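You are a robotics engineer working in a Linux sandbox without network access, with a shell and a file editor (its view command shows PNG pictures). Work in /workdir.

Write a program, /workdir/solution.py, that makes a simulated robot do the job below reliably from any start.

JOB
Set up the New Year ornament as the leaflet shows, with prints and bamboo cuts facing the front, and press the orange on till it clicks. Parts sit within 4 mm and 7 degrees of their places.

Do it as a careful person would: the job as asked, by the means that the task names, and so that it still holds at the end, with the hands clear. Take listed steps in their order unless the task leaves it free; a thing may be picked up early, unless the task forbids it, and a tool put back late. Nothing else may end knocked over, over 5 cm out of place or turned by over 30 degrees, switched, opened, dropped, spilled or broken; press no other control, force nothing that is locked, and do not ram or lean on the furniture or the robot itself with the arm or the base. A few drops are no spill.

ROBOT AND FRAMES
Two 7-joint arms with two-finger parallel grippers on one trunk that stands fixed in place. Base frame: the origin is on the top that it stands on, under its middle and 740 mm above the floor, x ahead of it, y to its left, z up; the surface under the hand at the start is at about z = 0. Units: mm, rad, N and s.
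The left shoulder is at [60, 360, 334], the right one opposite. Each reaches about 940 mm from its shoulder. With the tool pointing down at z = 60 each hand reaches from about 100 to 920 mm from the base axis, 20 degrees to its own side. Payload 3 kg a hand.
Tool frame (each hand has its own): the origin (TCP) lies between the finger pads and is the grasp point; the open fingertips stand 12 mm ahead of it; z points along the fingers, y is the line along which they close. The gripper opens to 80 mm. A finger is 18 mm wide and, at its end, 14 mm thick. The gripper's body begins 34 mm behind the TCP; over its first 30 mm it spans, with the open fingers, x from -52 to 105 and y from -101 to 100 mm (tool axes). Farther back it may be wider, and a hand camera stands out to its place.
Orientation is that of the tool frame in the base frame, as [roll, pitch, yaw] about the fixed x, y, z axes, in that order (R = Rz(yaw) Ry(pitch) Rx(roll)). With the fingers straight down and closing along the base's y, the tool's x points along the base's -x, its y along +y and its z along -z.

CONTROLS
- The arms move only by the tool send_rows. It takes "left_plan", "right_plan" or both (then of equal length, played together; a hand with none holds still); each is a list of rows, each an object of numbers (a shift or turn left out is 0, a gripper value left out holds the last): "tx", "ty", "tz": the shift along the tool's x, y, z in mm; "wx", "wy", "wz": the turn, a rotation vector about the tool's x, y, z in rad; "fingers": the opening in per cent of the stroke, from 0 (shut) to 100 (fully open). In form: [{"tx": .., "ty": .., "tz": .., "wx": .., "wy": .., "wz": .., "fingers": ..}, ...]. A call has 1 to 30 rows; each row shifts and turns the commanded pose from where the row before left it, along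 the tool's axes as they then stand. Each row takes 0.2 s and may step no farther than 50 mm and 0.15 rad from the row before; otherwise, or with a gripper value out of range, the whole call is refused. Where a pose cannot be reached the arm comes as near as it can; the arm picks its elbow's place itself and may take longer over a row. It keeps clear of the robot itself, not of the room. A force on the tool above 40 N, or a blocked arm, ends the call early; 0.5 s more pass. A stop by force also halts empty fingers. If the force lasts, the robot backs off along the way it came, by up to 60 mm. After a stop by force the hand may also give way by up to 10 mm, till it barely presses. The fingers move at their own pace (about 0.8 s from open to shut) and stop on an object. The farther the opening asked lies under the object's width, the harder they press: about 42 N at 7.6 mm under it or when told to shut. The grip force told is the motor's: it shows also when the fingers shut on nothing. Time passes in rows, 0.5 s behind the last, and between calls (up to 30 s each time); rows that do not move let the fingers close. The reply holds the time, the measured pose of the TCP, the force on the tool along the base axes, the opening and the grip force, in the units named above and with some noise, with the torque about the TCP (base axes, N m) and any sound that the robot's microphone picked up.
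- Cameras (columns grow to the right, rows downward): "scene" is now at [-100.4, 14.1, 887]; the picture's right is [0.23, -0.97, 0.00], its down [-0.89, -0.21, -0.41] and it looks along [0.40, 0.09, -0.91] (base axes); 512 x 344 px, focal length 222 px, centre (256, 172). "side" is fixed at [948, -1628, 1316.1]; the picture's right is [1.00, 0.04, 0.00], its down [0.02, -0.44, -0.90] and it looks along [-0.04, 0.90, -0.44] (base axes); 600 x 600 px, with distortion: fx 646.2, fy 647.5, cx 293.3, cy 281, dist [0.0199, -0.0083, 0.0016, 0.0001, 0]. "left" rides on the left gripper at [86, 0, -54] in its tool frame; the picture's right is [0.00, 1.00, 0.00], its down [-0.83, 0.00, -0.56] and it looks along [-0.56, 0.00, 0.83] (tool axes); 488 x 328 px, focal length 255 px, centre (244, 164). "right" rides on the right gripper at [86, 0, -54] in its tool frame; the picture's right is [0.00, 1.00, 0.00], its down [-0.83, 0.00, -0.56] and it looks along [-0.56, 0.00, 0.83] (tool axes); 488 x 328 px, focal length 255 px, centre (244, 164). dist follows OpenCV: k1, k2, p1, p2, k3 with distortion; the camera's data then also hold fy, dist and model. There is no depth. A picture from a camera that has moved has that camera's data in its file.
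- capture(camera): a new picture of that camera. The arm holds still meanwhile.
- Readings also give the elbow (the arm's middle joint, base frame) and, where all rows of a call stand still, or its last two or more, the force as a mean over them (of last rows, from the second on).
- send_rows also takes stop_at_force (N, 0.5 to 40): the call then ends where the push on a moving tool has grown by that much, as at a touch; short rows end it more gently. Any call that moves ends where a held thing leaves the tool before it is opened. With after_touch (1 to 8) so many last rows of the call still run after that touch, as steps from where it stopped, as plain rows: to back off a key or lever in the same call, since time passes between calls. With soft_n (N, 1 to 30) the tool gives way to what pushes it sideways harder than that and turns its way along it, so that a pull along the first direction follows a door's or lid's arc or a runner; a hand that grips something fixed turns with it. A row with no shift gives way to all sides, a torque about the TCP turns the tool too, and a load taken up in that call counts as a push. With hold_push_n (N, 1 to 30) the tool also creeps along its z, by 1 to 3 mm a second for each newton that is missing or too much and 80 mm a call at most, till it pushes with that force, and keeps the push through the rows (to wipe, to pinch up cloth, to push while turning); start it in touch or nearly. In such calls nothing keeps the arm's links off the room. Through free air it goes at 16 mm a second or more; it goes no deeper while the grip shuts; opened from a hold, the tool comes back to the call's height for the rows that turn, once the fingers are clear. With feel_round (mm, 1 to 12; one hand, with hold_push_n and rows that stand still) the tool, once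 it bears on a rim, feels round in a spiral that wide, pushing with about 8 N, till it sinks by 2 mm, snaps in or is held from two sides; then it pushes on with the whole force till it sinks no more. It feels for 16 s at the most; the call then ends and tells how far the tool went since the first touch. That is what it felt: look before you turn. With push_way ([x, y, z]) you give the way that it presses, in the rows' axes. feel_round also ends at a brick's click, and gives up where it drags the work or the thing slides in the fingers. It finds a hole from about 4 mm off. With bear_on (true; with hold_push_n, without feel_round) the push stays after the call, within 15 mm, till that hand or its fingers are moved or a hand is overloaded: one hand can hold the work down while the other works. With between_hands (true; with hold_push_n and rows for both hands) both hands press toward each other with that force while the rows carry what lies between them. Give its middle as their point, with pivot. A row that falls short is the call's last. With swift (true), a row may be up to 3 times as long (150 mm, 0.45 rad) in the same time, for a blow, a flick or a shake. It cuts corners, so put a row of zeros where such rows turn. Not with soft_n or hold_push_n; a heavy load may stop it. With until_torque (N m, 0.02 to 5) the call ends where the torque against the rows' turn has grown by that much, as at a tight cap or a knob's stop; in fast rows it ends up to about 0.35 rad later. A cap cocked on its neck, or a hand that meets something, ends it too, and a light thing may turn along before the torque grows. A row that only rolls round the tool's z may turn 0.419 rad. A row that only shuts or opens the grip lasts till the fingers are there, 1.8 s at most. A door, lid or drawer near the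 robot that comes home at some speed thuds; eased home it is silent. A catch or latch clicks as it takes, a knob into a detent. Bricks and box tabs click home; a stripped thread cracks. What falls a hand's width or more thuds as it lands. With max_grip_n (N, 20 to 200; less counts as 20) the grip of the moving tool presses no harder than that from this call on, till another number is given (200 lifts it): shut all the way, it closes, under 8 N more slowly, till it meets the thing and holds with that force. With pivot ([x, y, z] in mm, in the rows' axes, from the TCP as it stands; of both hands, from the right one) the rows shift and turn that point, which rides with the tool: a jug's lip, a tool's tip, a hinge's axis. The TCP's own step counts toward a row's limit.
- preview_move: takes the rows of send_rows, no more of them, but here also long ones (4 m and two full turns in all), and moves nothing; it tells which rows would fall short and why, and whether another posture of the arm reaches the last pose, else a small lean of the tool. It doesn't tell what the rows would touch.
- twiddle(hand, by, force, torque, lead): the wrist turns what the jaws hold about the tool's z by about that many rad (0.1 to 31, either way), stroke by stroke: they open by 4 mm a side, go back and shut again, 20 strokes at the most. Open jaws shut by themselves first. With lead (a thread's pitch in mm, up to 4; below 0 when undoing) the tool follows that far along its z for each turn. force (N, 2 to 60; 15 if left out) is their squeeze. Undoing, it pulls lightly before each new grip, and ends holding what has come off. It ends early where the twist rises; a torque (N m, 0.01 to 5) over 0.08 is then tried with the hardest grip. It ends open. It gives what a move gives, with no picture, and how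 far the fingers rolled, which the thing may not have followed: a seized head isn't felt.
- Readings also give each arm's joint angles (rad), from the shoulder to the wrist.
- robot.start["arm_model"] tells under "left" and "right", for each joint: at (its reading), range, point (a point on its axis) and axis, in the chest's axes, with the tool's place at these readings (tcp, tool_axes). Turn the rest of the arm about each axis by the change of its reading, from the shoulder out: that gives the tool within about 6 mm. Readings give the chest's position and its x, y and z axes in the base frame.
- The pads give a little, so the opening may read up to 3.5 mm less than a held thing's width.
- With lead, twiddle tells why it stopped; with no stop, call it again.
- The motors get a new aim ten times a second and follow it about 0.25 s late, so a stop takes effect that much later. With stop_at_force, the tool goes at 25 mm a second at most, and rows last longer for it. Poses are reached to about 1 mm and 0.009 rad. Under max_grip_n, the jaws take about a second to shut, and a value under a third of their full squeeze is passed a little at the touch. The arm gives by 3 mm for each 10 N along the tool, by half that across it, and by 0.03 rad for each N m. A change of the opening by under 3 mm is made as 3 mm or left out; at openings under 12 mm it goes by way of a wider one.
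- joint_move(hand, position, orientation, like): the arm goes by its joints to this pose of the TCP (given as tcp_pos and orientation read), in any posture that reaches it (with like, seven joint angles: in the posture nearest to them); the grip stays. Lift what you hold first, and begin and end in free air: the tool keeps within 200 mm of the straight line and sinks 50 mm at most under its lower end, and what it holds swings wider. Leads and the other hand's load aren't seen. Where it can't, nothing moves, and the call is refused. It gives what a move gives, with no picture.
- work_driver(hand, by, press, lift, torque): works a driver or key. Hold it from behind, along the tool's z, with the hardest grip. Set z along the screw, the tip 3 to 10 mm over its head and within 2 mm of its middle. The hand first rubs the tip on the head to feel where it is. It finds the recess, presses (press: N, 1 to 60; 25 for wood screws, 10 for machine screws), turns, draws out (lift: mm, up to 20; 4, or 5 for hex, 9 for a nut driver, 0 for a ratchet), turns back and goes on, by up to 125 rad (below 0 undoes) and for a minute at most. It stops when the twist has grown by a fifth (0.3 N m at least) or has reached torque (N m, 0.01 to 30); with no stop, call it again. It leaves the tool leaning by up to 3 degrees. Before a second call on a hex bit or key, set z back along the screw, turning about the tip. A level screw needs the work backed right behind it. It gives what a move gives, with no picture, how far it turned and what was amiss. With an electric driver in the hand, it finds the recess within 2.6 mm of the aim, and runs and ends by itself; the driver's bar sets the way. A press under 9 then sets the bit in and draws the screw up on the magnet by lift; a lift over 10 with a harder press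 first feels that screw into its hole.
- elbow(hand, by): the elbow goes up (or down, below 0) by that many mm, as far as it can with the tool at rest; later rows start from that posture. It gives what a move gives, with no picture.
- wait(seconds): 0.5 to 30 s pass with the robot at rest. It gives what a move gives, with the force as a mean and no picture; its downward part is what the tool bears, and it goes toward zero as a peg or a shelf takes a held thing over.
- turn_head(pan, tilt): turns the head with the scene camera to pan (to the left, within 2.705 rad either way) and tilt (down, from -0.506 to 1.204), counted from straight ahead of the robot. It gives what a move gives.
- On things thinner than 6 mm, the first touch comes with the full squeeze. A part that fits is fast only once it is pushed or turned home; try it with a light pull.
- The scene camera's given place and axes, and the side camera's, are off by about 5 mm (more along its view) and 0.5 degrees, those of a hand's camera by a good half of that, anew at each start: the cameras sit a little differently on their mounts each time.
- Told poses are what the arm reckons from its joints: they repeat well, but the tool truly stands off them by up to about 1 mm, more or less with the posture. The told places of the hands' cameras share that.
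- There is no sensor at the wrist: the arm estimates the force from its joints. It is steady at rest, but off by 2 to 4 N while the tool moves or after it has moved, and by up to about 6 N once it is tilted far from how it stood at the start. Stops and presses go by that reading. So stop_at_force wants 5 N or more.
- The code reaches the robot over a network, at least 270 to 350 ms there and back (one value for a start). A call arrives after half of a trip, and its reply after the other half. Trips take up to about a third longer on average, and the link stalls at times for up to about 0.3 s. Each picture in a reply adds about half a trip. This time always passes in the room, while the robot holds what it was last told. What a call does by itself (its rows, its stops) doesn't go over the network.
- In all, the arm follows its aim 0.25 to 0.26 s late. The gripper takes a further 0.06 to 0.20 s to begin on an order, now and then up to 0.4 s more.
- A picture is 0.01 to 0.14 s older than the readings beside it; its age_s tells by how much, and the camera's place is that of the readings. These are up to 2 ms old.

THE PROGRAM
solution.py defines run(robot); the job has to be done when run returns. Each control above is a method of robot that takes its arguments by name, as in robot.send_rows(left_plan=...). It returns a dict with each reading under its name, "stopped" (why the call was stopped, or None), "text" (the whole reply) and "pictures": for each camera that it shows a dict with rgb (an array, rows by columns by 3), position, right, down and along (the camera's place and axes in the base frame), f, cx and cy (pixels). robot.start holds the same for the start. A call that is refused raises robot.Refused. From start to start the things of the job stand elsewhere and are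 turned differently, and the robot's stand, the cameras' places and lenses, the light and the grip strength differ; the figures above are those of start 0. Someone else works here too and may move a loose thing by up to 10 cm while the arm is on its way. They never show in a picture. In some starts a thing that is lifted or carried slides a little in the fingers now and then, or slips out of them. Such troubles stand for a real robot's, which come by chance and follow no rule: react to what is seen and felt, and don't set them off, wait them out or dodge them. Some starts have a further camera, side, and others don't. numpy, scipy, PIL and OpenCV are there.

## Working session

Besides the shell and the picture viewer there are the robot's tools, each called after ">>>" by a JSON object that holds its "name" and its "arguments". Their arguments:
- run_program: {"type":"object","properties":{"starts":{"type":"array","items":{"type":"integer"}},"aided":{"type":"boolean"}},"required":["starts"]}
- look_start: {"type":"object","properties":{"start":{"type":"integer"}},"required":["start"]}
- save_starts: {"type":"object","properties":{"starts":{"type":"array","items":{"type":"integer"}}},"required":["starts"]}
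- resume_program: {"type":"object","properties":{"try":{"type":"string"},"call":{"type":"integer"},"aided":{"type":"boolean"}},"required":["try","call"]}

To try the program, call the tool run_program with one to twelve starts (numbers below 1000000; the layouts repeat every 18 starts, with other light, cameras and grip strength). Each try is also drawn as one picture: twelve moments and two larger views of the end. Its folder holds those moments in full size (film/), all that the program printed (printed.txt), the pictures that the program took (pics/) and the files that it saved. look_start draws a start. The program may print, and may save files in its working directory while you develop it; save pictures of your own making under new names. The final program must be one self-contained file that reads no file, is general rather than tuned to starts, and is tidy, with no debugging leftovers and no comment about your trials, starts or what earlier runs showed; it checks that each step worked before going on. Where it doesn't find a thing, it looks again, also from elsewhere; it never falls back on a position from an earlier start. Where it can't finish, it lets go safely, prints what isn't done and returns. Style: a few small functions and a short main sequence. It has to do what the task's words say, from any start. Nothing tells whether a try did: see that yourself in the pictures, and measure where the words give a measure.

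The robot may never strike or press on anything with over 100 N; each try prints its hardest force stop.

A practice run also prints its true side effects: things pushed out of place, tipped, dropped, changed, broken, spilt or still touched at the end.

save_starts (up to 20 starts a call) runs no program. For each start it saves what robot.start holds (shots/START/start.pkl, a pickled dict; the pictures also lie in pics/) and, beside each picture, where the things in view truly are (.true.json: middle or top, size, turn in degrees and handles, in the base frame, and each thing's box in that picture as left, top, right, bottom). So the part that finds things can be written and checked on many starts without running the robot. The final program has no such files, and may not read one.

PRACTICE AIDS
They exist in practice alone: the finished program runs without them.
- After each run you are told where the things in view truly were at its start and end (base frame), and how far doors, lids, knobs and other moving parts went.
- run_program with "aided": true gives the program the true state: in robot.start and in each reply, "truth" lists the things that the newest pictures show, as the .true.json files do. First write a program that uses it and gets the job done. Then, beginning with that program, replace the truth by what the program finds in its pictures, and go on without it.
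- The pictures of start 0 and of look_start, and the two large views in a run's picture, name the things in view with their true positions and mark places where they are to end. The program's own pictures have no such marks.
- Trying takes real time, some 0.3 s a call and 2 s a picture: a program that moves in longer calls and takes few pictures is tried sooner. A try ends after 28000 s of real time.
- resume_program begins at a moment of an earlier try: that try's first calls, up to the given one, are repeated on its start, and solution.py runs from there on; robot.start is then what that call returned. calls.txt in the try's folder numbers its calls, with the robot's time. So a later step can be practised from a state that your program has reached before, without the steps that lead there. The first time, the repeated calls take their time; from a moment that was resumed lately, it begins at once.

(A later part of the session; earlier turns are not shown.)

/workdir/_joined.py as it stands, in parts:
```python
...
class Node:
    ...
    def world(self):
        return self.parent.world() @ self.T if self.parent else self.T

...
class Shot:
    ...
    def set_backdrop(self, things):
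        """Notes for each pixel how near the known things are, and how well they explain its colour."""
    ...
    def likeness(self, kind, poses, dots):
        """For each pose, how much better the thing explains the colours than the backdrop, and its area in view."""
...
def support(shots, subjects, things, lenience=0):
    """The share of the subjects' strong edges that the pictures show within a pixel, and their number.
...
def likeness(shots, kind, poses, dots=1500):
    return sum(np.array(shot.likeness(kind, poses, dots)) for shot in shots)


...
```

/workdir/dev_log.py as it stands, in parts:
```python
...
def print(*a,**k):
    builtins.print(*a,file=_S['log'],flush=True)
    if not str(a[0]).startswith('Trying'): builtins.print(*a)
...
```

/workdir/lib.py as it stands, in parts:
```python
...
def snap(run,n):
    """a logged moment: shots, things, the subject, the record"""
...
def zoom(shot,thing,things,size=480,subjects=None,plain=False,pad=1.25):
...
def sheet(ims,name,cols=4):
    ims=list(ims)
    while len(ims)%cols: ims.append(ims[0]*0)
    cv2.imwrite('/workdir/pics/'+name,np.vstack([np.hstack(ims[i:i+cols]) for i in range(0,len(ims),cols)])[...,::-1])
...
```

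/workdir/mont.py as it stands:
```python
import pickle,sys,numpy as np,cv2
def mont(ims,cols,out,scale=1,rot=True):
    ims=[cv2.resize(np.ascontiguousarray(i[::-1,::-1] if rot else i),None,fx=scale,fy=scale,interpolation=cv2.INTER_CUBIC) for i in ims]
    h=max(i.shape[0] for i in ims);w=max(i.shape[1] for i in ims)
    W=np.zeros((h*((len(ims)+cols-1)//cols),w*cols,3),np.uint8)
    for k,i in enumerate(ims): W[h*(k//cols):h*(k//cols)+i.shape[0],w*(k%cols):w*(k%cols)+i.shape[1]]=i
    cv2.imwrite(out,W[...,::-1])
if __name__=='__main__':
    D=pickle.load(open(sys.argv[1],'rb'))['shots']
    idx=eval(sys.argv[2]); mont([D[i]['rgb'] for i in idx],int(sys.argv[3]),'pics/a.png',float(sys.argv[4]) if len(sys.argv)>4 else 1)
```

```bash
cd /workdir; for r in runs/028_*; do echo == $r; grep -E "TROUBLE|aside|REFUSED|shift|set down|stopped|thud" $r/log.txt | cut -c1-170 | head -30; done
```

```text
== runs/028_start111
        shift from [418.7  35. ] 2 to [396.9  48.3] 2 force [1.1 0.8 0.9] 
    REFUSED left from [-2.04, 0.91, 1.64, 2.68, -1.3, 1.08, -0.42] to [-2.42, 0.98, 1.55, 2.85, -1.3, 0.85, -0.49] other [-1.5, -0.4, -0.0, 1.9, 0.0, 1.5, -0.8] room 4.03
    REFUSED left from [-2.23, 0.96, 1.59, 2.76, -1.31, 0.98, -0.46] to [-2.42, 0.98, 1.55, 2.85, -1.3, 0.85, -0.49] other [-1.5, -0.4, 0.0, 1.9, 0.0, 1.5, -0.8] room 4.03
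    REFUSED left from [-2.33, 0.97, 1.57, 2.8, -1.3, 0.91, -0.48] to [-2.42, 0.98, 1.55, 2.85, -1.3, 0.85, -0.49] other [-1.5, -0.4, -0.0, 1.9, 0.0, 1.5, -0.8] room 4.032
        TROUBLE joint_move was refused: it found no way there; nothing moved c207
    REFUSED left from [0.79, 0.52, 0.23, 1.92, -1.96, -0.21, -1.6] to [0.35, 0.63, 0.77, 1.99, -1.69, 0.07, -1.03] other [-1.49, -0.4, -0.01, 1.9, -0.0, 1.5, -0.8] room 2
== runs/028_start112
    REFUSED left from [1.13, -1.19, -0.0, 2.81, -2.67, -0.43, -3.17] to [0.89, -1.5, -0.66, 2.73, -2.71, -0.43, -2.74] other [0.93, 0.24, 0.03, 2.38, -0.01, 0.52, 0.92] r
== runs/028_start113
    REFUSED right from [-0.92, -0.76, -0.03, 2.1, -0.33, 1.56, -0.36] to [-0.4, -1.12, -0.04, 2.3, -0.62, 1.62, 0.05] other [0.27, 0.04, 0.59, 2.45, -0.03, 0.65, -0.62] r
    REFUSED right from [-0.4, -1.12, -0.03, 2.3, -0.62, 1.61, 0.04] to [0.15, -1.48, -0.05, 2.5, -0.93, 1.68, 0.47] other [0.27, 0.04, 0.59, 2.45, -0.04, 0.65, -0.62] roo
    stopped: send_rows stopped in row 9 (le d): the  n the tool changed by as much as was asked; the c
    stopped: send_rows stopped in row 25 (l nd): the on the tool changed by as much as was asked; the 
    REFUSED left from [0.14, -0.94, 1.0, 2.61, -0.72, 1.47, 0.6] to [0.54, -1.58, 0.34, 2.84, -0.87, 1.82, 0.75] other [-1.49, -0.4, -0.0, 1.9, 0.0, 1.5, -0.8] room 32.0 
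    REFUSED left from [0.74, -1.01, 0.46, 2.68, -0.96, 1.96, 0.9] to [0.54, -1.58, 0.34, 2.84, -0.87, 1.82, 0.75] other [-1.49, -0.4, -0.0, 1.9, 0.0, 1.5, -0.8] room 32.0
116 c624 t1468 barrel aside to [400. 240.]  miss   
121 c645 t1507 barrel set down at [400. 240.   0.] tilt 0  miss   
== runs/028_start114
    REFUSED left from [-0.91, -0.42, -0.34, 2.08, -0.04, 1.35, -1.1] to [-1.5, -0.4, 0.0, 1.9, 0.0, 1.5, -0.8] other [1.68, 0.93, -0.8, 1.36, 0.51, 1.18, 1.85] room 13.60
    REFUSED left from [-0.91, -0.42, -0.34, 2.08, -0.04, 1.35, -1.1] to [-1.21, -0.41, -0.17, 1.99, -0.02, 1.43, -0.95] other [1.68, 0.93, -0.8, 1.36, 0.51, 1.18, 1.85] r
    REFUSED left from [-1.03, -0.42, -0.27, 2.03, -0.04, 1.4, -1.02] to [-1.21, -0.41, -0.17, 1.99, -0.02, 1.43, -0.95] other [1.68, 0.93, -0.8, 1.36, 0.51, 1.18, 1.85] r
    REFUSED left from [-1.07, -0.43, -0.27, 1.99, -0.07, 1.43, -0.91] to [-1.5, -0.4, 0.0, 1.9, 0.0, 1.5, -0.8] other [1.68, 0.93, -0.8, 1.36, 0.51, 1.18, 1.85] room 13.6
    REFUSED left from [-1.07, -0.43, -0.27, 1.99, -0.07, 1.43, -0.91] to [-1.29, -0.41, -0.13, 1.94, -0.03, 1.46, -0.86] other [1.68, 0.93, -0.8, 1.36, 0.51, 1.18, 1.85] 
    REFUSED left from [-1.11, -0.43, -0.27, 1.94, -0.1, 1.47, -0.8] to [-1.5, -0.4, 0.0, 1.9, 0.0, 1.5, -0.8] other [1.68, 0.93, -0.8, 1.36, 0.51, 1.18, 1.85] room 13.602
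        TROUBLE the plaque is not where it was c692
        TROUBLE no hand has room for the plaque c778
        TROUBLE no hand has room for the plaque c778
        TROUBLE no hand has room for the plaque c778
        TROUBLE no hand has room for the plaque c778
        TROUBLE no hand has room for the plaque c778
        TROUBLE no hand has room for the plaque c778
        TROUBLE no hand has room for the plaque c778
        TROUBLE no hand has room for the plaque c778
        TROUBLE no hand has room for the plaque c778
== runs/028_start115
  6 c104 t472 bamboo set down at [ 600. -160.    0.] tilt 0  miss   
 12 c137 t561 barrel set down at [400.2  -0.1   0. ] tilt 0  miss   
    stopped: send_rows stopped in row 21 (l nd): the on the tool changed by as much as was asked; the 
        shift from [165.9 121.4] -84 to [235.3  81.2] -96 force [ 1.7 -1.6  0.2] 
        TROUBLE the large mochi is not where it was c350
 58 c392 t1192 large mochi set down at [440.  104.7  23.6] tilt 65  miss   
        TROUBLE the small mochi is not where it was c509
    REFUSED right from [0.33, 0.92, 1.04, 1.21, -0.85, 1.23, -0.08] to [0.7, 1.15, 0.9, 1.22, -0.86, 0.99, -0.14] other [-1.49, -0.4, -0.0, 1.9, -0.0, 1.51, -0.8] room 2.
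    REFUSED right from [0.5, 1.05, 0.99, 1.22, -0.88, 1.12, -0.1] to [0.7, 1.15, 0.9, 1.22, -0.86, 0.99, -0.14] other [-1.49, -0.4, -0.0, 1.9, -0.0, 1.51, -0.79] room 2.6
    REFUSED right from [0.61, 1.09, 0.92, 1.22, -0.84, 1.05, -0.13] to [0.7, 1.15, 0.9, 1.22, -0.86, 0.99, -0.14] other [-1.49, -0.4, -0.0, 1.9, -0.0, 1.51, -0.79] room 2
    REFUSED left from [-1.48, -0.41, -0.01, 1.91, -0.0, 1.49, -0.79] to [-0.99, -0.23, 0.11, 2.03, 0.04, 1.39, -1.48] other [0.74, 0.84, 0.73, 1.38, -0.52, 1.84, 0.08] ro
    REFUSED left from [-1.48, -0.41, -0.01, 1.91, -0.0, 1.49, -0.79] to [-1.24, -0.32, 0.05, 1.97, 0.02, 1.44, -1.14] other [0.74, 0.84, 0.73, 1.38, -0.52, 1.84, 0.08] ro
    REFUSED left from [-1.48, -0.41, -0.01, 1.91, -0.0, 1.49, -0.79] to [-1.36, -0.36, 0.02, 1.94, 0.01, 1.47, -0.96] other [0.74, 0.84, 0.73, 1.38, -0.52, 1.84, 0.08] ro
    REFUSED left from [-1.47, -0.36, 0.11, 1.94, 0.04, 1.47, -0.99] to [-1.24, -0.32, 0.05, 1.97, 0.02, 1.44, -1.14] other [0.74, 0.84, 0.73, 1.38, -0.52, 1.84, 0.08] roo
    REFUSED left from [-1.48, -0.33, 0.26, 1.97, 0.09, 1.44, -1.19] to [-0.99, -0.23, 0.11, 2.03, 0.04, 1.39, -1.48] other [0.74, 0.84, 0.73, 1.38, -0.52, 1.84, 0.08] roo
    REFUSED left from [-1.48, -0.33, 0.26, 1.97, 0.09, 1.44, -1.19] to [-1.24, -0.28, 0.19, 2.0, 0.06, 1.41, -1.34] other [0.74, 0.84, 0.73, 1.38, -0.52, 1.84, 0.08] room
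    REFUSED left from [-1.47, -0.3, 0.39, 2.0, 0.12, 1.42, -1.39] to [-0.99, -0.23, 0.11, 2.03, 0.04, 1.39, -1.48] other [0.74, 0.84, 0.73, 1.38, -0.52, 1.84, 0.08] room 
    REFUSED left from [-1.45, -0.27, 0.52, 2.03, 0.14, 1.4, -1.56] to [-0.77, -0.6, 0.35, 2.05, 0.23, 1.36, -0.69] other [0.74, 0.84, 0.73, 1.38, -0.52, 1.84, 0.08] room 
    REFUSED left from [-1.45, -0.27, 0.52, 2.03, 0.14, 1.4, -1.56] to [-1.11, -0.43, 0.44, 2.04, 0.18, 1.38, -1.13] other [0.74, 0.84, 0.73, 1.38, -0.52, 1.84, 0.08] room
    REFUSED left from [-1.45, -0.27, 0.52, 2.03, 0.14, 1.4, -1.56] to [-1.28, -0.35, 0.48, 2.04, 0.16, 1.39, -1.34] other [0.74, 0.84, 0.73, 1.38, -0.52, 1.84, 0.08] room
    REFUSED left from [-1.48, -0.4, 0.64, 2.04, 0.24, 1.4, -1.41] to [-1.11, -0.43, 0.44, 2.04, 0.18, 1.38, -1.13] other [0.74, 0.84, 0.73, 1.38, -0.52, 1.84, 0.08] room 
        TROUBLE the tub is not where it was c687
121 c730 t1873 bamboo set down at [400. 320.   0.] tilt 0  miss   
    stopped: send_rows stopped in row 21 (l nd): the on the tool changed by as much as was asked; the 
        TROUBLE no hand has room for the tub c752
        TROUBLE no hand has room for the tub c752
        TROUBLE no hand has room for the tub c752
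        TROUBLE no hand has room for the tub c752
        TROUBLE no hand has room for the tub c752
        TROUBLE no hand has room for the tub c752
== runs/028_start116
    REFUSED left from [0.1, -0.93, 0.31, 2.36, -0.28, 0.9, 1.06] to [0.34, -1.4, 0.75, 2.6, 0.24, 0.56, 1.49] other [0.9, 0.39, 0.13, 2.02, -0.01, 1.27, 0.09] room 0.4388
    REFUSED left from [1.36, -0.88, -0.13, 2.77, -0.26, 0.7, -1.33] to [1.5, -1.56, -0.01, 2.89, -0.21, 0.78, -0.84] other [0.56, 0.71, 0.45, 1.28, -0.17, 1.65, -2.83] ro
    REFUSED left from [1.42, -1.22, -0.06, 2.83, -0.22, 0.74, -1.09] to [1.5, -1.56, -0.01, 2.89, -0.21, 0.78, -0.84] other [0.56, 0.71, 0.45, 1.28, -0.17, 1.65, -2.83] r
    stopped: send_rows stopped in row 9 (le d): the  n the tool changed by as much as was asked; the c
        TROUBLE the tub is not where it was c432
 81 c482 t1268 tub set down at [401.3 280.7   1.5] tilt 5  miss   
    stopped: send_rows stopped in row 20 (l nd): the on the tool changed by as much as was asked; the 
    stopped: send_rows stopped in row 9 (le d): the  n the tool changed by as much as was asked; the c
    REFUSED right from [-1.25, 0.69, 1.45, 2.51, -2.5, -0.42, -2.44] to [-0.63, 0.69, 1.54, 2.38, -1.68, 0.55, -1.3] other [-1.49, -0.4, -0.0, 1.9, -0.0, 1.5, -0.8] room 
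== runs/028_start117
    REFUSED right from [0.26, -1.17, 0.98, 2.74, 2.2, -0.42, -2.21] to [0.48, -1.53, 0.75, 2.38, 2.7, -0.43, -0.27] other [-0.35, 0.93, 1.46, 2.18, -1.18, 1.48, -3.44] ro
    REFUSED right from [1.1, 1.06, 0.1, 0.81, -0.49, 2.05, -0.52] to [1.24, 0.64, 0.04, 1.44, -0.12, 2.3, -0.66] other [-0.1, 0.29, 0.57, 1.94, -0.12, 1.24, -2.96] room 2
    REFUSED right from [1.16, 0.85, 0.1, 1.13, -0.32, 2.18, -0.58] to [1.24, 0.64, 0.04, 1.44, -0.12, 2.3, -0.66] other [-0.1, 0.29, 0.57, 1.94, -0.12, 1.24, -2.96] room 
    REFUSED right from [1.21, 0.74, 0.06, 1.28, -0.22, 2.24, -0.63] to [1.24, 0.64, 0.04, 1.44, -0.12, 2.3, -0.66] other [-0.1, 0.29, 0.57, 1.94, -0.12, 1.24, -2.96] room
        TROUBLE the plaque is not where it was c664
== runs/028_start118
    REFUSED left from [-0.01, -0.16, 1.15, 2.68, -1.3, 0.27, -2.93] to [-0.17, -0.41, 1.18, 2.7, -1.88, -0.06, -2.95] other [-1.49, -0.4, -0.01, 1.9, -0.0, 1.5, -0.8] roo
== runs/028_start119
        shift from [240.5 137.4] -171 to [265.4 137.6] -146 force [ 0.7  0.  -1.6] 
    REFUSED right from [1.13, 1.12, 0.05, 0.98, -0.15, 0.52, -2.98] to [1.08, 0.77, 0.14, 1.38, -0.17, 1.0, -1.56] other [-1.49, -0.4, -0.01, 1.9, -0.0, 1.5, -0.8] room 1
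    REFUSED right from [1.08, 0.95, 0.13, 1.17, -0.2, 0.77, -2.25] to [1.08, 0.77, 0.14, 1.38, -0.17, 1.0, -1.56] other [-1.49, -0.4, -0.01, 1.9, -0.0, 1.5, -0.8] room 15
    stopped: send_rows stopped in row 8 (le d): the  n the tool changed by as much as was asked; the c
    stopped: send_rows stopped in row 7 (le d): the  n the tool changed by as much as was asked; the c
128 c670 t1575 barrel aside to [600. -80.]  miss   
133 c687 t1601 barrel set down at [600. -80.   0.] tilt 0  miss   
    REFUSED right from [0.81, 0.03, -0.22, 2.5, 2.59, -0.37, 1.08] to [1.03, 0.21, -0.23, 2.23, 1.68, 0.13, 0.44] other [-1.46, -0.4, -0.03, 1.9, -0.01, 1.5, -0.79] room 
    REFUSED right from [1.19, 0.38, -0.18, 1.96, 0.73, 0.62, -0.19] to [1.46, 0.57, -0.25, 1.68, -0.16, 1.13, -0.84] other [-1.46, -0.4, -0.03, 1.9, -0.01, 1.5, -0.79] ro
    REFUSED right from [1.27, 0.47, -0.15, 1.82, 0.25, 0.86, -0.49] to [1.46, 0.57, -0.25, 1.68, -0.16, 1.13, -0.84] other [-1.46, -0.4, -0.03, 1.9, -0.01, 1.5, -0.79] ro
    REFUSED right from [1.35, 0.52, -0.19, 1.75, 0.04, 0.99, -0.67] to [1.46, 0.57, -0.25, 1.68, -0.16, 1.13, -0.84] other [-1.46, -0.4, -0.03, 1.9, -0.01, 1.5, -0.79] ro
    REFUSED right from [1.41, 0.56, -0.19, 1.67, -0.2, 1.13, -0.82] to [1.46, 0.57, -0.25, 1.68, -0.16, 1.13, -0.84] other [-1.46, -0.4, -0.03, 1.9, -0.01, 1.5, -0.79] ro
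    REFUSED right from [1.41, 0.56, -0.19, 1.67, -0.2, 1.13, -0.82] to [1.46, 0.57, -0.25, 1.68, -0.16, 1.13, -0.84] other [-1.46, -0.4, -0.03, 1.9, -0.01, 1.5, -0.79] ro
    REFUSED right from [1.41, 0.56, -0.19, 1.67, -0.2, 1.13, -0.82] to [1.46, 0.57, -0.25, 1.68, -0.16, 1.13, -0.84] other [-1.46, -0.4, -0.03, 1.9, -0.01, 1.5, -0.79] ro
== runs/028_start120
        shift from [254.8 -70.6] -6 to [292.9 -48.4] -18 force [-1.6 -0.6  0.8] 
    REFUSED right from [-0.96, 0.76, 1.6, 2.75, -1.13, 0.66, -0.16] to [-1.39, 0.79, 1.83, 2.89, -1.16, 0.71, -0.33] other [-0.42, -0.21, 1.03, 2.34, 0.51, 1.05, -2.14] r
    REFUSED right from [-1.18, 0.77, 1.71, 2.82, -1.15, 0.69, -0.24] to [-1.39, 0.79, 1.83, 2.89, -1.16, 0.71, -0.33] other [-0.42, -0.2, 1.03, 2.34, 0.51, 1.05, -2.14] r
    REFUSED right from [-1.18, 0.77, 1.71, 2.82, -1.15, 0.69, -0.24] to [-1.28, 0.78, 1.77, 2.85, -1.16, 0.7, -0.28] other [-0.42, -0.2, 1.03, 2.34, 0.51, 1.05, -2.14] ro
    REFUSED right from [-1.32, 0.7, 1.8, 2.86, -1.09, 0.63, -0.33] to [-1.39, 0.79, 1.83, 2.89, -1.16, 0.71, -0.33] other [-0.42, -0.21, 1.03, 2.34, 0.51, 1.05, -2.14] ro
110 c601 t1539 bamboo aside to [360. 160.]  miss   
115 c620 t1566 bamboo set down at [360. 160.   0.] tilt 0  miss   
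    stopped: send_rows stopped in row 20 (l nd): the on the tool changed by as much as was asked; the 
    REFUSED left from [1.19, 1.05, 0.0, 0.91, -0.58, 1.04, -1.68] to [0.87, 1.15, 0.16, 0.52, -0.46, 1.21, -1.22] other [-1.5, -0.4, -0.0, 1.9, 0.0, 1.5, -0.8] room 32.0 
== runs/028_start121
    REFUSED right from [0.93, 0.03, -0.36, 2.5, 2.6, -0.38, 1.1] to [1.14, 0.17, -0.35, 2.32, 1.63, -0.03, 0.18] other [-1.49, -0.4, -0.0, 1.9, -0.0, 1.5, -0.8] room 32.0
    REFUSED right from [1.02, 0.1, -0.35, 2.39, 2.19, -0.2, 0.55] to [1.14, 0.17, -0.35, 2.32, 1.63, -0.03, 0.18] other [-1.49, -0.4, -0.0, 1.9, -0.0, 1.5, -0.8] room 32.
    REFUSED right from [1.08, 0.17, -0.28, 2.32, 1.64, -0.04, 0.15] to [1.34, 0.31, -0.33, 2.14, 0.66, 0.32, -0.74] other [-1.49, -0.4, -0.0, 1.9, -0.0, 1.5, -0.8] room 9
== runs/028_start122
    stopped: send_rows stopped in row 4 (ri nd): the on the tool changed by as much as was asked; the 
105 c538 t1373 bamboo set down at [360. 120.   0.] tilt 0  miss   
    REFUSED right from [-0.09, -1.02, 1.28, 2.84, -2.27, -0.26, 0.29] to [-0.41, -0.9, 1.09, 2.88, -1.27, 0.19, -0.72] other [-1.48, -0.4, -0.01, 1.9, -0.0, 1.5, -0.8] ro
    REFUSED right from [-0.29, -1.01, 1.22, 2.84, -1.83, -0.09, -0.12] to [-0.41, -0.9, 1.09, 2.88, -1.27, 0.19, -0.72] other [-1.48, -0.4, -0.01, 1.9, -0.0, 1.5, -0.8] r
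    REFUSED right from [-0.29, -1.01, 1.22, 2.84, -1.83, -0.09, -0.12] to [-0.35, -0.96, 1.15, 2.86, -1.55, 0.05, -0.42] other [-1.48, -0.4, -0.01, 1.9, -0.0, 1.5, -0.8] 
    REFUSED right from [-0.5, -1.2, 1.25, 2.76, -1.8, -0.22, -0.06] to [-0.41, -0.9, 1.09, 2.88, -1.27, 0.19, -0.72] other [-1.48, -0.4, -0.01, 1.9, -0.0, 1.5, -0.8] room
141 c724 t1694 barrel aside to [400. 120.]  miss   
146 c746 t1731 barrel set down at [400. 120.   0.] tilt 0  miss   
```

```bash
cd /workdir && grep -n "plaque" runs/028_start114/log.txt | cut -c1-200; tail -45 runs/028_start114/log.txt | cut -c1-170
```

```text
8:  1 c81 t346 survey plaque [ 406.  -196.2    8. ] -92 
214:126 c692 t1567 plaque take merit 0.47 r0.67/255 miss   
215:        TROUBLE the plaque is not where it was c692
216:Trying again, as the plaque is not where it was.
219:        find plaque 0.54 [  0.9  -0.    0.4 397.3 -25.2   4.9] 
220:        examine plaque 0.19 [ -0.2  -0.5  -0.9 478.3 -60.4  84. ] 
221:        find plaque 0.53 [ -0.    0.    1.  291.2 184.6  -0. ] 
222:        examine plaque 0.40 [ -0.   -0.7  -0.7 351.5 242.4  67. ] 
223:        find plaque 0.68 [  0.3  -0.8   0.6 467.3 276.1  10.5] 
224:        examine plaque 0.52 [  0.2   0.6  -0.8 454.9 215.1  57.2] 
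225:        find plaque 1.00 [  0.5   0.2  -0.8 358.8 122.7  75.5] 
226:        examine plaque 0.79 [ -0.9   0.   -0.5 381.5 130.2  41.7] 
227:127 c778 t1797 plaque found again  miss   
228:        TROUBLE no hand has room for the plaque c778
229:Trying again, as no hand has room for the plaque.
230:        TROUBLE no hand has room for the plaque c778
231:Trying again, as no hand has room for the plaque.
232:        TROUBLE no hand has room for the plaque c778
233:Trying again, as no hand has room for the plaque.
234:        TROUBLE no hand has room for the plaque c778
235:Trying again, as no hand has room for the plaque.
236:        TROUBLE no hand has room for the plaque c778
237:Trying again, as no hand has room for the plaque.
238:        TROUBLE no hand has room for the plaque c778
239:Trying again, as no hand has room for the plaque.
240:        TROUBLE no hand has room for the plaque c778
241:Trying again, as no hand has room for the plaque.
242:        TROUBLE no hand has room for the plaque c778
243:Trying again, as no hand has room for the plaque.
244:        TROUBLE no hand has room for the plaque c778
245:Not done, as no hand has room for the plaque: plaque
119 c653 t1506 barrel gripped right 30.5 of 32.0 pitch -10 cost 6  miss   
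        guesses [ 90. 101. 101. 101. 100.] 
120 c660 t1520 barrel watch merit 1.08 r0.68/587 miss [  1.5 105.8   0.5   0.7]  slip [0. 0. 0. 0. 0. 0.]
        guesses [130. 144. 145. 146. 144.] 
121 c668 t1536 barrel watch merit 1.07 r0.74/626 l0.60/40 miss [ 0.2 29.3  1.1  0.7]  slip [ 0.2 -0.  -0.2 -0.  -1.2 -0.1]
        guesses [136. 141. 141. 136. 142.] 
122 c672 t1542 barrel watch merit 1.07 r0.74/625 l0.36/22 miss [ 0.3 11.6  0.1  0.2]  slip [ 0.1 -0.  -0.1 -0.  -1.2 -0.1]
123 c674 t1546 barrel inserted False [0.5 0.5 1.3]  miss   
        guesses [ 97. 101.  99. 101.  95.] 
124 c677 t1551 barrel watch merit 0.92 r0.69/573 l0.00/0 miss [0.2 0.5 0.1 0.3]  slip [ 0.1 -0.  -0.1 -0.  -1.2 -0.1]
        guesses [194.] 
        guesses [103.] 
125 c683 t1557 barrel verify merit 1.25 r0.78/409 miss [ 0.5 -0.2  0.   2.1]  
126 c692 t1567 plaque take merit 0.47 r0.67/255 miss   
        TROUBLE the plaque is not where it was c692
Trying again, as the plaque is not where it was.
        guesses [137.  92. 134.] 
        guesses [139. 140. 137.] 
        find plaque 0.54 [  0.9  -0.    0.4 397.3 -25.2   4.9] 
        examine plaque 0.19 [ -0.2  -0.5  -0.9 478.3 -60.4  84. ] 
        find plaque 0.53 [ -0.    0.    1.  291.2 184.6  -0. ] 
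        examine plaque 0.40 [ -0.   -0.7  -0.7 351.5 242.4  67. ] 
        find plaque 0.68 [  0.3  -0.8   0.6 467.3 276.1  10.5] 
        examine plaque 0.52 [  0.2   0.6  -0.8 454.9 215.1  57.2] 
        find plaque 1.00 [  0.5   0.2  -0.8 358.8 122.7  75.5] 
        examine plaque 0.79 [ -0.9   0.   -0.5 381.5 130.2  41.7] 
127 c778 t1797 plaque found again  miss   
        TROUBLE no hand has room for the plaque c778
Trying again, as no hand has room for the plaque.
        TROUBLE no hand has room for the plaque c778
Trying again, as no hand has room for the plaque.
        TROUBLE no hand has room for the plaque c778
Trying again, as no hand has room for the plaque.
        TROUBLE no hand has room for the plaque c778
Trying again, as no hand has room for the plaque.
        TROUBLE no hand has room for the plaque c778
Trying again, as no hand has room for the plaque.
        TROUBLE no hand has room for the plaque c778
Trying again, as no hand has room for the plaque.
        TROUBLE no hand has room for the plaque c778
Trying again, as no hand has room for the plaque.
        TROUBLE no hand has room for the plaque c778
Trying again, as no hand has room for the plaque.
        TROUBLE no hand has room for the plaque c778
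Not done, as no hand has room for the plaque: plaque
```

```bash
cd /workdir && cat src/g_find.py; cat t90.py
```

```text
# ---------------------------------------------------------------- finding the things

ON_TABLE = leeway(10, 15, lift=0.05, tilt=0.02)
CLEAR = 0.88  # the merit from which a thing counts as seen
EVERYWHERE = np.array([[20, -700], [800, 740]])
FIRST = operator.itemgetter(0)


def likeness(shots, kind, poses, dots=1500):
    return sum(np.array(shot.likeness(kind, poses, dots)) for shot in shots)


def merit(shots, thing, things, lenience=0):
    """How well the pictures bear a thing out, by its edges and, less, by its colours."""
    (score,), (area,) = likeness(shots, thing.kind, thing.world()[None])
    share, count = support(shots, [thing], things, lenience)
    return share * count / (count + 15) + min(score / (area + 50), 2) / 4 * (1 - lenience)


def peaks(poses, scores, count, distance, angle=np.pi, axes=(0,)):
    """The best poses that differ from each other, in place or by the way that one of these axes points."""
    best = []
    for k in np.argsort(-scores)[:5000]:
        alike = [poses[best, :3, axis] @ poses[k, :3, axis] >= np.cos(angle) for axis in axes]
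        if len(best) < count and not np.all([norm(poses[best, :3, 3] - poses[k, :3, 3]) < distance, *alike], 0).any():
            best.append(k)
    return poses[best]


def climb(shots, kind, poses, moves):
    """Takes each pose to where the colours match best, by ever smaller shares of the moves about its middle."""
    moves, middle = np.diag(moves * [1, 1, 1, 1, 1, kind.period > 0])[moves > 0], flat(*kind.shape.middle)
    moves, poses, scores = np.vstack([np.zeros(6), moves, -moves]), poses.copy(), np.zeros(len(poses))
    for scale, dots in ((0.6, 500), (0.3, 1000), (0.12, 1500)):
        steps, moving = middle @ pose(*np.split(moves * scale, 2, 1)) @ inv(middle), np.arange(len(poses))
        for _ in range(8):
            near = poses[moving, None] @ steps
            found = likeness(shots, kind, near.reshape(-1, 4, 4), dots)[0].reshape(len(near), -1)
            poses[moving], scores[moving] = near[np.arange(len(near)), found.argmax(1)], found.max(1)
            moving = moving[found.argmax(1) > 0]
            if not len(moving):
                break
    return poses, scores


def level_moves(step, degrees):
    return np.array([step, step, 0, 0, 0, degrees * DEG])


def odd_spots(shots, things, area, step, levels, rests):
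    """Each of the rests on each spot where the pictures show something unknown, on the table or a known thing."""
    spots = grid(*(np.arange(low, high, step) for low, high in area.T), np.add(levels, 8))
    spots = spots[(np.nansum([shot.strangeness(spots) - 0.8 for shot in shots], 0) > 0) & on_table(shots[0].table, spots)]
    blocks = MAST + [b for thing in things for b in thing.blocks()]
    borne = clearance(balls(0, spots - 10 * Z)[:, None], blocks) < 0
    spots = spots[borne & (clearance(balls(5, spots)[:, None], blocks, -np.inf) >= 0)]
    return (flat(*(spots - 8 * Z).T)[:, None] @ rests).reshape(-1, 4, 4)


def settle(shots, thing, things):
    """Turns a standing thing to where it fits the pictures best. Gives its merit."""
    kind, tried = thing.kind, []
    poses, scores = climb(shots, kind, flat(*thing.world()[:3, 3], kind.yaws), level_moves(4, 8))
    starts = peaks(poses, scores, 4, np.inf, min(kind.period / 6, 25) * DEG)
    for T, reaches in [(T, (4, 2.5, 1.5)) for T in starts] + [(starts[0], (12, 8, 6, 4, 2.5, 1.5))]:
        thing.attach(thing.parent, T)
        fit(shots, [thing], things, {thing: ON_TABLE}, reaches)
        tried.append((merit(shots, thing, things), thing.T))
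    best, thing.T = max(tried, key=FIRST)
    return best


def standing(shots, kind, things, area):
    """Matches, each with its merit, for a thing that stands on the table between two corners."""
    step, wide = np.clip(kind.shape.radius / 5, 5, 20), np.ptp(kind.shape.corners[:, :2], axis=0).max() > 50
    poses = odd_spots(shots, things, area, step, [0], flat(yaw=kind.yaws[:None if wide else 1]))
    if len(poses):
        poses = peaks(poses, likeness(shots, kind, poses, 60 + int(kind.shape.radius))[0], 10, 4 * step, 40 * DEG)
        for T in peaks(*climb(shots, kind, poses, level_moves(step, 15)), 3, kind.shape.radius):
            match = Thing(kind, T)
            yield settle(shots, match, things + [match]), match


def unlikelihood(match, things):
    """What speaks against a pose: that it reaches into known things, or that it touches nothing."""
    dots = carried(match.T, balls(0, match.shape.dots[:400]))
    room = clearance(dots[:, None], [b for thing in things for b in thing.blocks()])
    return 2 * np.mean(room < -3) + max(room.min() - 5, 0) / 20


def fallen(shots, kind, things, area):
    """The same for a thing that lies in any way, perhaps on another. The foot is alike from both ends."""
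    turns = grid(range(0, 360, 20), range(0, 91 if kind is FOOT else 181, 45), range(0, kind.period or 1, 45))
    heading, tilt, roll = turns[(turns[:, 1] % 180 > 0) | (turns[:, 2] == 0)].T * DEG
    rests, step = kind.resting(spin(Z, heading) @ spin(X, tilt) @ spin(Z, roll)), np.clip(kind.shape.radius / 5, 6, 20)
    poses, axes = odd_spots(shots, things, area, step, range(0, 120, 5), rests), (0, 2) if kind.period else (2,)
    if len(poses):
        poses = peaks(poses, likeness(shots, kind, poses, 120)[0], 80, 3 * step, 35 * DEG, axes)
        for T in peaks(*climb(shots, kind, poses, leeway(step, 20)), 20, 12, 25 * DEG, axes):
            match = Thing(kind, T)
            fit(shots, [match], things + [match], {match: leeway(4, 10)}, (4, 3, 2, 1.5))
            yield merit(shots, match, things + [match]) - unlikelihood(match, things), match


def matches(shots, searches, things, area):
    """What the searches (way, kind) find besides the known things."""
    for shot in shots:
        shot.set_backdrop(things)
    for search, kind in searches if shots else ():
        yield from search(shots, kind, things, area)


def evidence(shots, match, things):
    """How much of the pictures a match explains, with some favour for one that stands."""
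    trial = Thing(match.kind, match.T)
    fit(shots, [trial], things + [trial], {trial: leeway(1, 0.1)}, (2.5, 1.5))
    share, count = support(shots, [trial], things + [trial])
    amount = count * (1.5 * share - 0.5) + likeness(shots, trial.kind, trial.T[None])[0, 0] / 20
    return amount + 0.18 * abs(amount) * match.standing()


def two_views(cell, thing, distances):
    """Pictures of a thing's place from its front and from another side."""
    spot = thing.centre()
    shots = cell.look(spot, distances, (15, 30), lambda towards: 3 * towards @ thing.world()[:3, 1], subjects=[thing])
    way = sum(unit((shot.camera()[:3, 3] - spot) * [1, 1, 0]) for shot in shots) + 0 * X
    return shots + cell.look(spot, distances, (25, 40), lambda towards: 3 * (towards @ way) ** 2, subjects=[thing])


def examine(cell, match, searches, things):
    """Looks at a match from close by. Gives the merit of what it turns out to be, and that."""
    shots = two_views(cell, match, (220, 280, 340, 450))
    found = list(matches(shots, searches, things, match.centre()[:2] + [[-50], [50]]))
    score, match = max(found, key=lambda pair: evidence(shots, pair[1], things), default=(0, match))
    LOG('examine %s %.2f %s' % (match.name, score, match.T[:3, 2:].T.ravel()), cell, None, None)
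    return score, match


def find(cell, shots, searches, things, near=None):
    """The pose of a thing. What is not clear or may have fallen is examined, and the hands look elsewhere.

    The longer nothing better turns up, the less will do."""
    name, examined = searches[0][1].name, []
    needed = {LEAFLET.name: 0.6, BOARD.name: 0.75, HOLDER.name: 0.8}.get(name, CLEAR)
    spots = grid((220, 500), (-450, -150, 150, 450), [0])
    if near is not None:
        spots = [near, *sorted(spots, key=lambda spot: norm(spot - near))]
    for looks, spot in enumerate([*spots, *spots]):
        doubtful = []
        for score, match in matches(shots, searches, things, EVERYWHERE):
            if score > 1 and near is None:
                return match.T
            if score > needed - 0.4 and all(norm(match.centre() - other.centre()) > 40 for _, other in examined):
                doubtful.append((score, match))
        if doubtful:
            score, match = max(doubtful, key=FIRST)
            LOG('find %s %.2f %s' % (name, score, match.T[:3, 2:].T.ravel()), cell, None, None)
            if score > needed and near is None:
                return match.T
            examined.append(examine(cell, match, searches, things))
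        if examined and max(examined, key=FIRST)[0] > needed - 0.35 * min(looks / 12, 1) ** 2:
            return max(examined, key=FIRST)[1].T
        way = unit(np.r_[DICE.normal(size=2), 0])
        shots = shots[-2:] + cell.look(spot, (400, 470), (15, 30), lambda towards: 3 * towards @ way)
    raise Trouble(f'the {name} is nowhere to be seen')


def seen(cell, shots, thing):
    """The merit of a thing where it is believed to be. All the others become the pictures' backdrop."""
    for shot in shots:
        shot.set_backdrop([other for other in cell.things if other is not thing])
    return merit(shots, thing, cell.things)


def best_fit(cell, shots, thing, base, guesses):
    """Fits a part and its base from each guess (pose, leeways). The first holds unless another is clearly better.

    They are compared with lenience, as the hand shades the part. Gives the merit of the best."""
    common = {shot.stance: leeway(0.7, 0.1) for shot in shots} | {base: leeway(0.3, 0.3, 0.01, 0.01)}
    common[base.chain()[0]] = leeway(1.5, 0.7, 0.01, 0.01)
    seen(cell, shots, thing)
    before, merits, results = {node: node.T for node in [*common, *thing.chain()]}, [], []
    for T, loose in guesses:
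        for node in before:
            node.T = T if node is thing else before[node]
        fit(shots, [thing, *base.chain()], cell.things, common | loose, (6, 4, 3, 2, 1.5, 1.5))
        merits.append(sum(merit([shot], thing, cell.things, 0.45) for shot in shots))
        results.append({node: node.T for node in before})
    LOG('guesses %s' % np.round(np.array(merits) * 100), cell, None, None)
    for node, T in results[np.argmax([merits[0] + 0.12, *merits[1:]])].items():
        node.T = T
    return merit(shots, thing, cell.things)


def measure(cell, shots, thing):
    """Fits a part that has been let go; a flat one may lean in its slot. Gives its merit."""
    guesses = [(thing.T @ pose(Y * lean / 3, X * lean * DEG), {thing: leeway(1.5, 3, tilt=1.5)})
               for lean in ((0, -3, 3) if thing.kind in SLOTS else (0,))]
    return best_fit(cell, shots, thing, thing.parent or cell.board, guesses)


def shifted(cell, shots, base):
    """Whether the pictures show that the board or the holder is no longer where it was."""
    share, count = support(shots, [base], cell.things)
    return count > 100 and share < 0.25


def find_again(cell, thing, doubtful=None):
    """Looks for a thing that was moved or has fallen. What it bears comes along, the doubtful part only perhaps."""
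    for _ in range(2 * bool(thing.parent)):
        shots = two_views(cell, thing, (200, 260, 340))
        if measure(cell, shots, thing) > 0.55:
            thing.lost = False
            return
        if shifted(cell, shots, thing.chain()[0]):
            find_again(cell, thing.chain()[0], thing)
    group = [thing] + [other for other in cell.things if thing in other.chain()[:-1]]
    guises = [joined([(part.kind, inv(thing.world()) @ part.world()) for part in group if part is not left_out])
              for left_out in dict.fromkeys([None, doubtful])]
    searches = list(itertools.product([standing] if thing in (cell.board, cell.holder) else [standing, fallen], guises))
    others, near = [other for other in cell.things if other not in group], thing.centre() * [1, 1, 0]
    thing.attach(None, find(cell, two_views(cell, thing, (350, 420)), searches, others, near))
    thing.lost = False
    LOG('found again', cell, thing, [])


def front_view(cell, thing):
    back = thing.world()[:3, 1]
    return cell.look(thing.centre(), (190, 230, 270), (40, 50), lambda towards: 4 * towards @ back, subjects=[thing])


def from_front(shots, thing):
    """Those of the pictures that show a thing's front."""
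    return [shot for shot in shots if unit(shot.camera()[:3, 3] - thing.centre()) @ thing.world()[:3, 1] < -0.33]


def study(cell, thing):
    """Makes out from close by which way a standing thing faces."""
    shots = []
    for _ in range(4):
        shots += front_view(cell, thing)
        if not shots or seen(cell, shots, thing) < 0.2 or settle(shots, thing, cell.things) < 0.7:
            raise Lost(thing)
        LOG('study', cell, thing, shots)
        if from_front(shots, thing):
            return


def learn_table(cell, shots):
    """Takes each camera's colour balance and the table's outline from the first pictures."""
    top = []
    for arm in cell.arms:
        points, colours = map(np.vstack, zip(*[shot.bare_table() for shot in shots if shot.arm is arm]))
        table = np.median(colours[(points[:, 0] > 50) & (abs(points[:, 1]) < 450)], 0)
        pads = np.median([shot.pad_colour() for shot in shots if shot.arm is arm], 0)
        arm.gain = np.float32(table / TABLE if table.max() < 248 else pads / PAD)
        top.append(points[agreement(tint(colours / arm.gain), tint(table / arm.gain)) > -1, :2])
    cells, counts = np.unique(np.vstack(top) // 30, axis=0, return_counts=True)
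    cell.table = ConvexHull(cells[counts > 2] * 30 + 15).equations
    for shot in shots:
        shot.balance()
        shot.table = cell.table


def overview(cell):
    """Pictures of the whole table from high up."""
    shots, cell.floor = [], ABOVE_ALL
    for arm in cell.arms:
        arm.gain = np.ones(3, np.float32)
        cell.grip(arm, 80)
        cell.reach(arm, flat(z=max(0, 380 - arm.aim[2, 3])) @ arm.aim)
    for arm in cell.arms:
        cell.park(arm)
    for arm in cell.arms:
        side = np.sign(arm.points[0, 1])
        for x, y in ((180, 100), (330, 500), (540, 300), (440, -60)):
            shots += cell.look([x, side * y, 0], (470, 520), (0, 15, 30), lambda towards: -8 * towards[:, 2], [arm])
        cell.park(arm)
    if len({shot.arm for shot in shots}) < 2:
        raise Trouble('a hand gets no view of the table')
    learn_table(cell, shots)
    return shots


def calibrate(cell, board, shots):
    """Finds how the cameras sit on the hands, from their own pads and from views of the board all round.

    These views are added to the shots."""
    pads, close = Thing(PADS, flat(z=5000)), [copy.copy(shot) for shot in shots]  # apart from all else
    for shot in close:
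        shot.stance = pads
    for arm in cell.arms:
        ways = np.zeros((1, 3))
        for tilt in (0, 40, 40, 50):
            for shot in cell.look(board.T[:3, 3], (250, 290), [tilt], lambda w: 3 * np.maximum(w @ ways.T, 0).sum(1), [arm]):
                shots.append(shot)
                ways = np.vstack([ways, unit((shot.camera() - board.T)[:3, 3] * [1, 1, 0]) * (tilt > 0)])
        cell.park(arm)
    loose = {board: leeway(4, 2, 0.05, 0.02), **{arm.mount: leeway(4, 0.5) for arm in cell.arms}}
    fit(shots, [board], cell.things, loose, (5, 4, 3, 2))
    loose |= {shot.stance: leeway(0.5, 0.07) for shot in shots}
    fit(shots + close, [board, pads], cell.things + [pads], loose, (7, 5, 3, 2, 1.5, 1.5))


def survey(cell):
    """Finds every thing on the table."""
    things = cell.things = []
    shots = overview(cell)
    board = cell.board = Thing(BOARD, find(cell, shots, [(standing, BOARD)], things))
    things.append(board)
    loose = {board: leeway(8, 3, 0.05, 0.02), **{arm.mount: leeway(4, 0.5) for arm in cell.arms}}
    fit(shots, [board], things, loose, (6, 4, 3, 2, 1.5))
    filled = joined([(HOLDER, flat()), *SLOTS.items()])
    holder = cell.holder = Thing(HOLDER, find(cell, shots, [(standing, filled)], things))
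    things += [holder] + [Thing(kind, T, holder) for kind, T in SLOTS.items()]
    cell.leaflet = Thing(LEAFLET, find(cell, shots, [(standing, LEAFLET)], things))
    things.append(cell.leaflet)
    cell.floor = FREE_AIR
    calibrate(cell, board, shots)
    fit(shots, things[1:5], things, {holder: ON_TABLE})
    for kind in (TRAY, FOOT, LARGE, SMALL, FRUIT, BAMBOO, BAMBOO, BARREL, TUB, TUB):
        things.append(Thing(kind, find(cell, shots, [(standing, kind)], things)))
    LOG('survey', cell, None, [])
from lib import *
ims=[]
for arg in sys.argv[1:]:
  run,ns=arg.split(':')
  for n in ns.split(','):
    shots,things,thing,D=snap(run,int(n.rstrip('pa')))
    for s in shots[:1 if 'a' in n else 2]:
        print(n,s.arm.side,s.arm.gain,s.rec['width'])
        ims+= [zoom(s,thing,things,size=360,pad=1.8 if thing.shape.radius<40 else 1.2,plain=p) for p in ((True,False) if 'p' in n else (False,))]
sheet(ims,'a.png',4)
```

```bash
cd /workdir && cat lib.py; cat > t110.py <<'E'
from lib import *
shots,things,thing,D=snap('028_start114',126)
s=shots[0]
holder=[t for t in things if t.name=='holder'][0]
print(s.arm.gain, support(shots,[holder],things), support(shots,[holder],things,0.45), support(shots,[thing],things))
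s.set_backdrop([t for t in things if t is not thing])
print(likeness(shots,thing.kind,thing.world()[None]))
sheet([zoom(s,holder,things,size=600,pad=1.0,plain=p) for p in (True,False)]+[zoom(s,thing,things,size=600,pad=1.5,plain=p) for p in (True,False)],'a.png',2)
E
python t110.py
```

```text
"""offline helpers: rebuilds a Cell and Shots from a survey.pkl"""
import pickle,glob,time,sys,numpy as np,cv2
src=''.join(open(f).read()+'\n' for f in sorted(glob.glob('/workdir/src/*.py')))
import os
open('/workdir/_joined%d.tmp'%os.getpid(),'w').write(src); os.replace('/workdir/_joined%d.tmp'%os.getpid(),'/workdir/_joined.py')
from _joined import *
import _joined as S
S.LOG=lambda *a:None
from mont import mont
np.set_printoptions(precision=2,suppress=True,linewidth=170)
KINDS={'lacquer board':BOARD,'offering stand foot':FOOT,'offering tray':TRAY,'large mochi':LARGE,'small mochi':SMALL,'straw tub':TUB,'bamboo bundle':BAMBOO,'sake barrel':BARREL,'gold screen':SCREEN,'red fan':FAN,'greeting plaque':PLAQUE,'toy orange':FRUIT,'leaflet':LEAFLET,'ornament holder':HOLDER}
class Fake:
    def __init__(s,start): s.start=start
def true_things(truth):
    return [Thing(KINDS[t['name']],flat(*t['centre'][:2],t['foot_top_z'][0],t['yaw']*DEG)) for t in truth if t['name'] in KINDS]
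def load(path):
    D=pickle.load(open(path,'rb')); cell=Cell(Fake(D['start'])); shots=[]
    for r in D['raw']:
        arm=cell.arms[r['side']=='right']; arm.stance=Node(r['tool']); s=Shot(arm,r['pic'],r['balls'],cell.table); s.raw=r['pic']['rgb']; shots.append(s)
    learn_table(cell,shots[:8])
    for s in shots[8:]: s.balance(); s.table=cell.table
    return cell,shots,D
def draw(shot,things,allthings=None,k=2,img=None):
    im=cv2.resize(np.clip(shot.image if img is None else img,0,255).astype(np.uint8),None,fx=k,fy=k,interpolation=cv2.INTER_CUBIC)
    for t in things:
        p,w,st=shot.outline(t,allthings or things)
        if len(p):
            for u in (shot.project(t,p,w)[1]+.5)*k: im[int(u[1]),int(u[0])]=(0,255,255)
    return im
SURVEYS=sorted(glob.glob('/workdir/runs/*/survey.pkl'))
def posed(path):
    """a survey with mounts and things fitted from the truth"""
    cell,shots,D=load(path); things=true_things(D['truth']); board=[t for t in things if t.kind is BOARD][0]; n=D['n']
    loose={board:leeway(3,2,.1,.01),**{a.mount:leeway(4,.6) for a in cell.arms}}
    fit(shots[n:],[board],things,loose,(8,6,4,3,2,1.5))
    loose.update({s.stance:leeway(.3,.05) for s in shots}); loose.update({t:leeway(.4,.4,.01,.01) for t in things if t is not board})
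    fit(shots,things,things,loose,(4,2,1.5))
    return cell,shots,D,things
BYNAME={k.name:k for k in (BOARD,HOLDER,LEAFLET,FOOT,SCREEN,TRAY,LARGE,FAN,SMALL,FRUIT,TUB,BAMBOO,BARREL,PLAQUE)}
class FakeArm: pass
def snap(run,n):
    """a logged moment: shots, things, the subject, the record"""
    D=pickle.load(open(glob.glob(f'/workdir/runs/{run}')[0]+'/s%03d.pkl'%n,'rb')); shots=[]
    for r in D['shots']:
        a=FakeArm(); a.side=r['side']; a.stance=Node(r['stance']); a.mount=Node(r['mount']); a.gain=r['gain']
        rgb=cv2.imdecode(r['jpg'],1)
        s=Shot(a,dict(rgb=rgb,f=r['f'],cx=r['centre'][0]+.5,cy=r['centre'][1]+.5),r['balls'],r['table']); s.balance(); s.raw=rgb; s.rec=r; shots.append(s)
    things=[Thing(BYNAME[name],T) for name,T in D['things']]
    return shots,things,things[D['thing']],D
def zoom(shot,thing,things,size=480,subjects=None,plain=False,pad=1.25):
    c=apply(shot.view(thing),thing.shape.middle); u=shot.pixels(c); r=max(min(thing.shape.radius*pad/max(c[2],50)*shot.f,200),20); k=size/2/r
    M=np.array([[k,0,size/2-k*u[0]],[0,k,size/2-k*u[1]]]); im=cv2.warpAffine(np.clip(shot.image,0,255).astype(np.uint8),M,(size,size),flags=cv2.INTER_CUBIC)
    if not plain:
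        for t in subjects or [thing]:
            p,w,st=shot.outline(t,things)
            if len(p):
                for v,s in zip(shot.project(t,p,w)[1]*k+M[:,2],st): cv2.circle(im,(int(v[0]),int(v[1])),1,(0,255,255) if norm(s)>45 else (255,0,255),-1)
    return im
def sheet(ims,name,cols=4):
    ims=list(ims)
    while len(ims)%cols: ims.append(ims[0]*0)
    cv2.imwrite('/workdir/pics/'+name,np.vstack([np.hstack(ims[i:i+cols]) for i in range(0,len(ims),cols)])[...,::-1])
import json
LAY=pickle.load(open('/workdir/layouts.pkl','rb'))
def load_pics(run,count=10):
    """the first pictures of a run as shots"""
    n=int(run.split('start')[1].split('_')[0]); cell=Cell(Fake(pickle.load(open(f'/workdir/shots/{n if n<57 else n%18}/start.pkl','rb')))); shots=[]
    for f in [f for f in sorted(glob.glob(run+'/pics/*.json')) if ('left' in f or 'right' in f) and '/000_' not in f and 'true' not in f][:count]:
        c=json.load(open(f)); arm=cell.arms['right' in f]; C=frame(Rotation.from_matrix(np.transpose([c[k] for k in('right','down','along')])).as_matrix(),c['position'])
        tool=C@inv(arm.mount.T); arm.stance=Node(tool); o=cell.other(arm)
        sp=np.vstack([carried(tool,HAND_BODY),finger_balls(tool,80.),o.rough_balls(PARKED),balls(60,[[0,0,20],[0,0,90]])]+[balls(80,np.linspace(a.points[0]*[1,1,0],a.points[0],5)) for a in cell.arms])
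        c['rgb']=cv2.imread(f[:-4]+'png')[...,::-1].copy(); shots.append(Shot(arm,c,sp,cell.table))
    learn_table(cell,shots[:10])
    for s in shots[10:]: s.balance(); s.table=cell.table
    return cell,shots,LAY[n%18]
def kind_named(name): return BYNAME[name]
[1.   0.98 0.96] (np.float64(0.196113074204947), np.int64(566)) (np.float64(0.37160493827160496), np.int64(810)) (np.float64(0.6745098039215687), np.int64(255))
[[-3235.37]
 [ 4742.45]]
```

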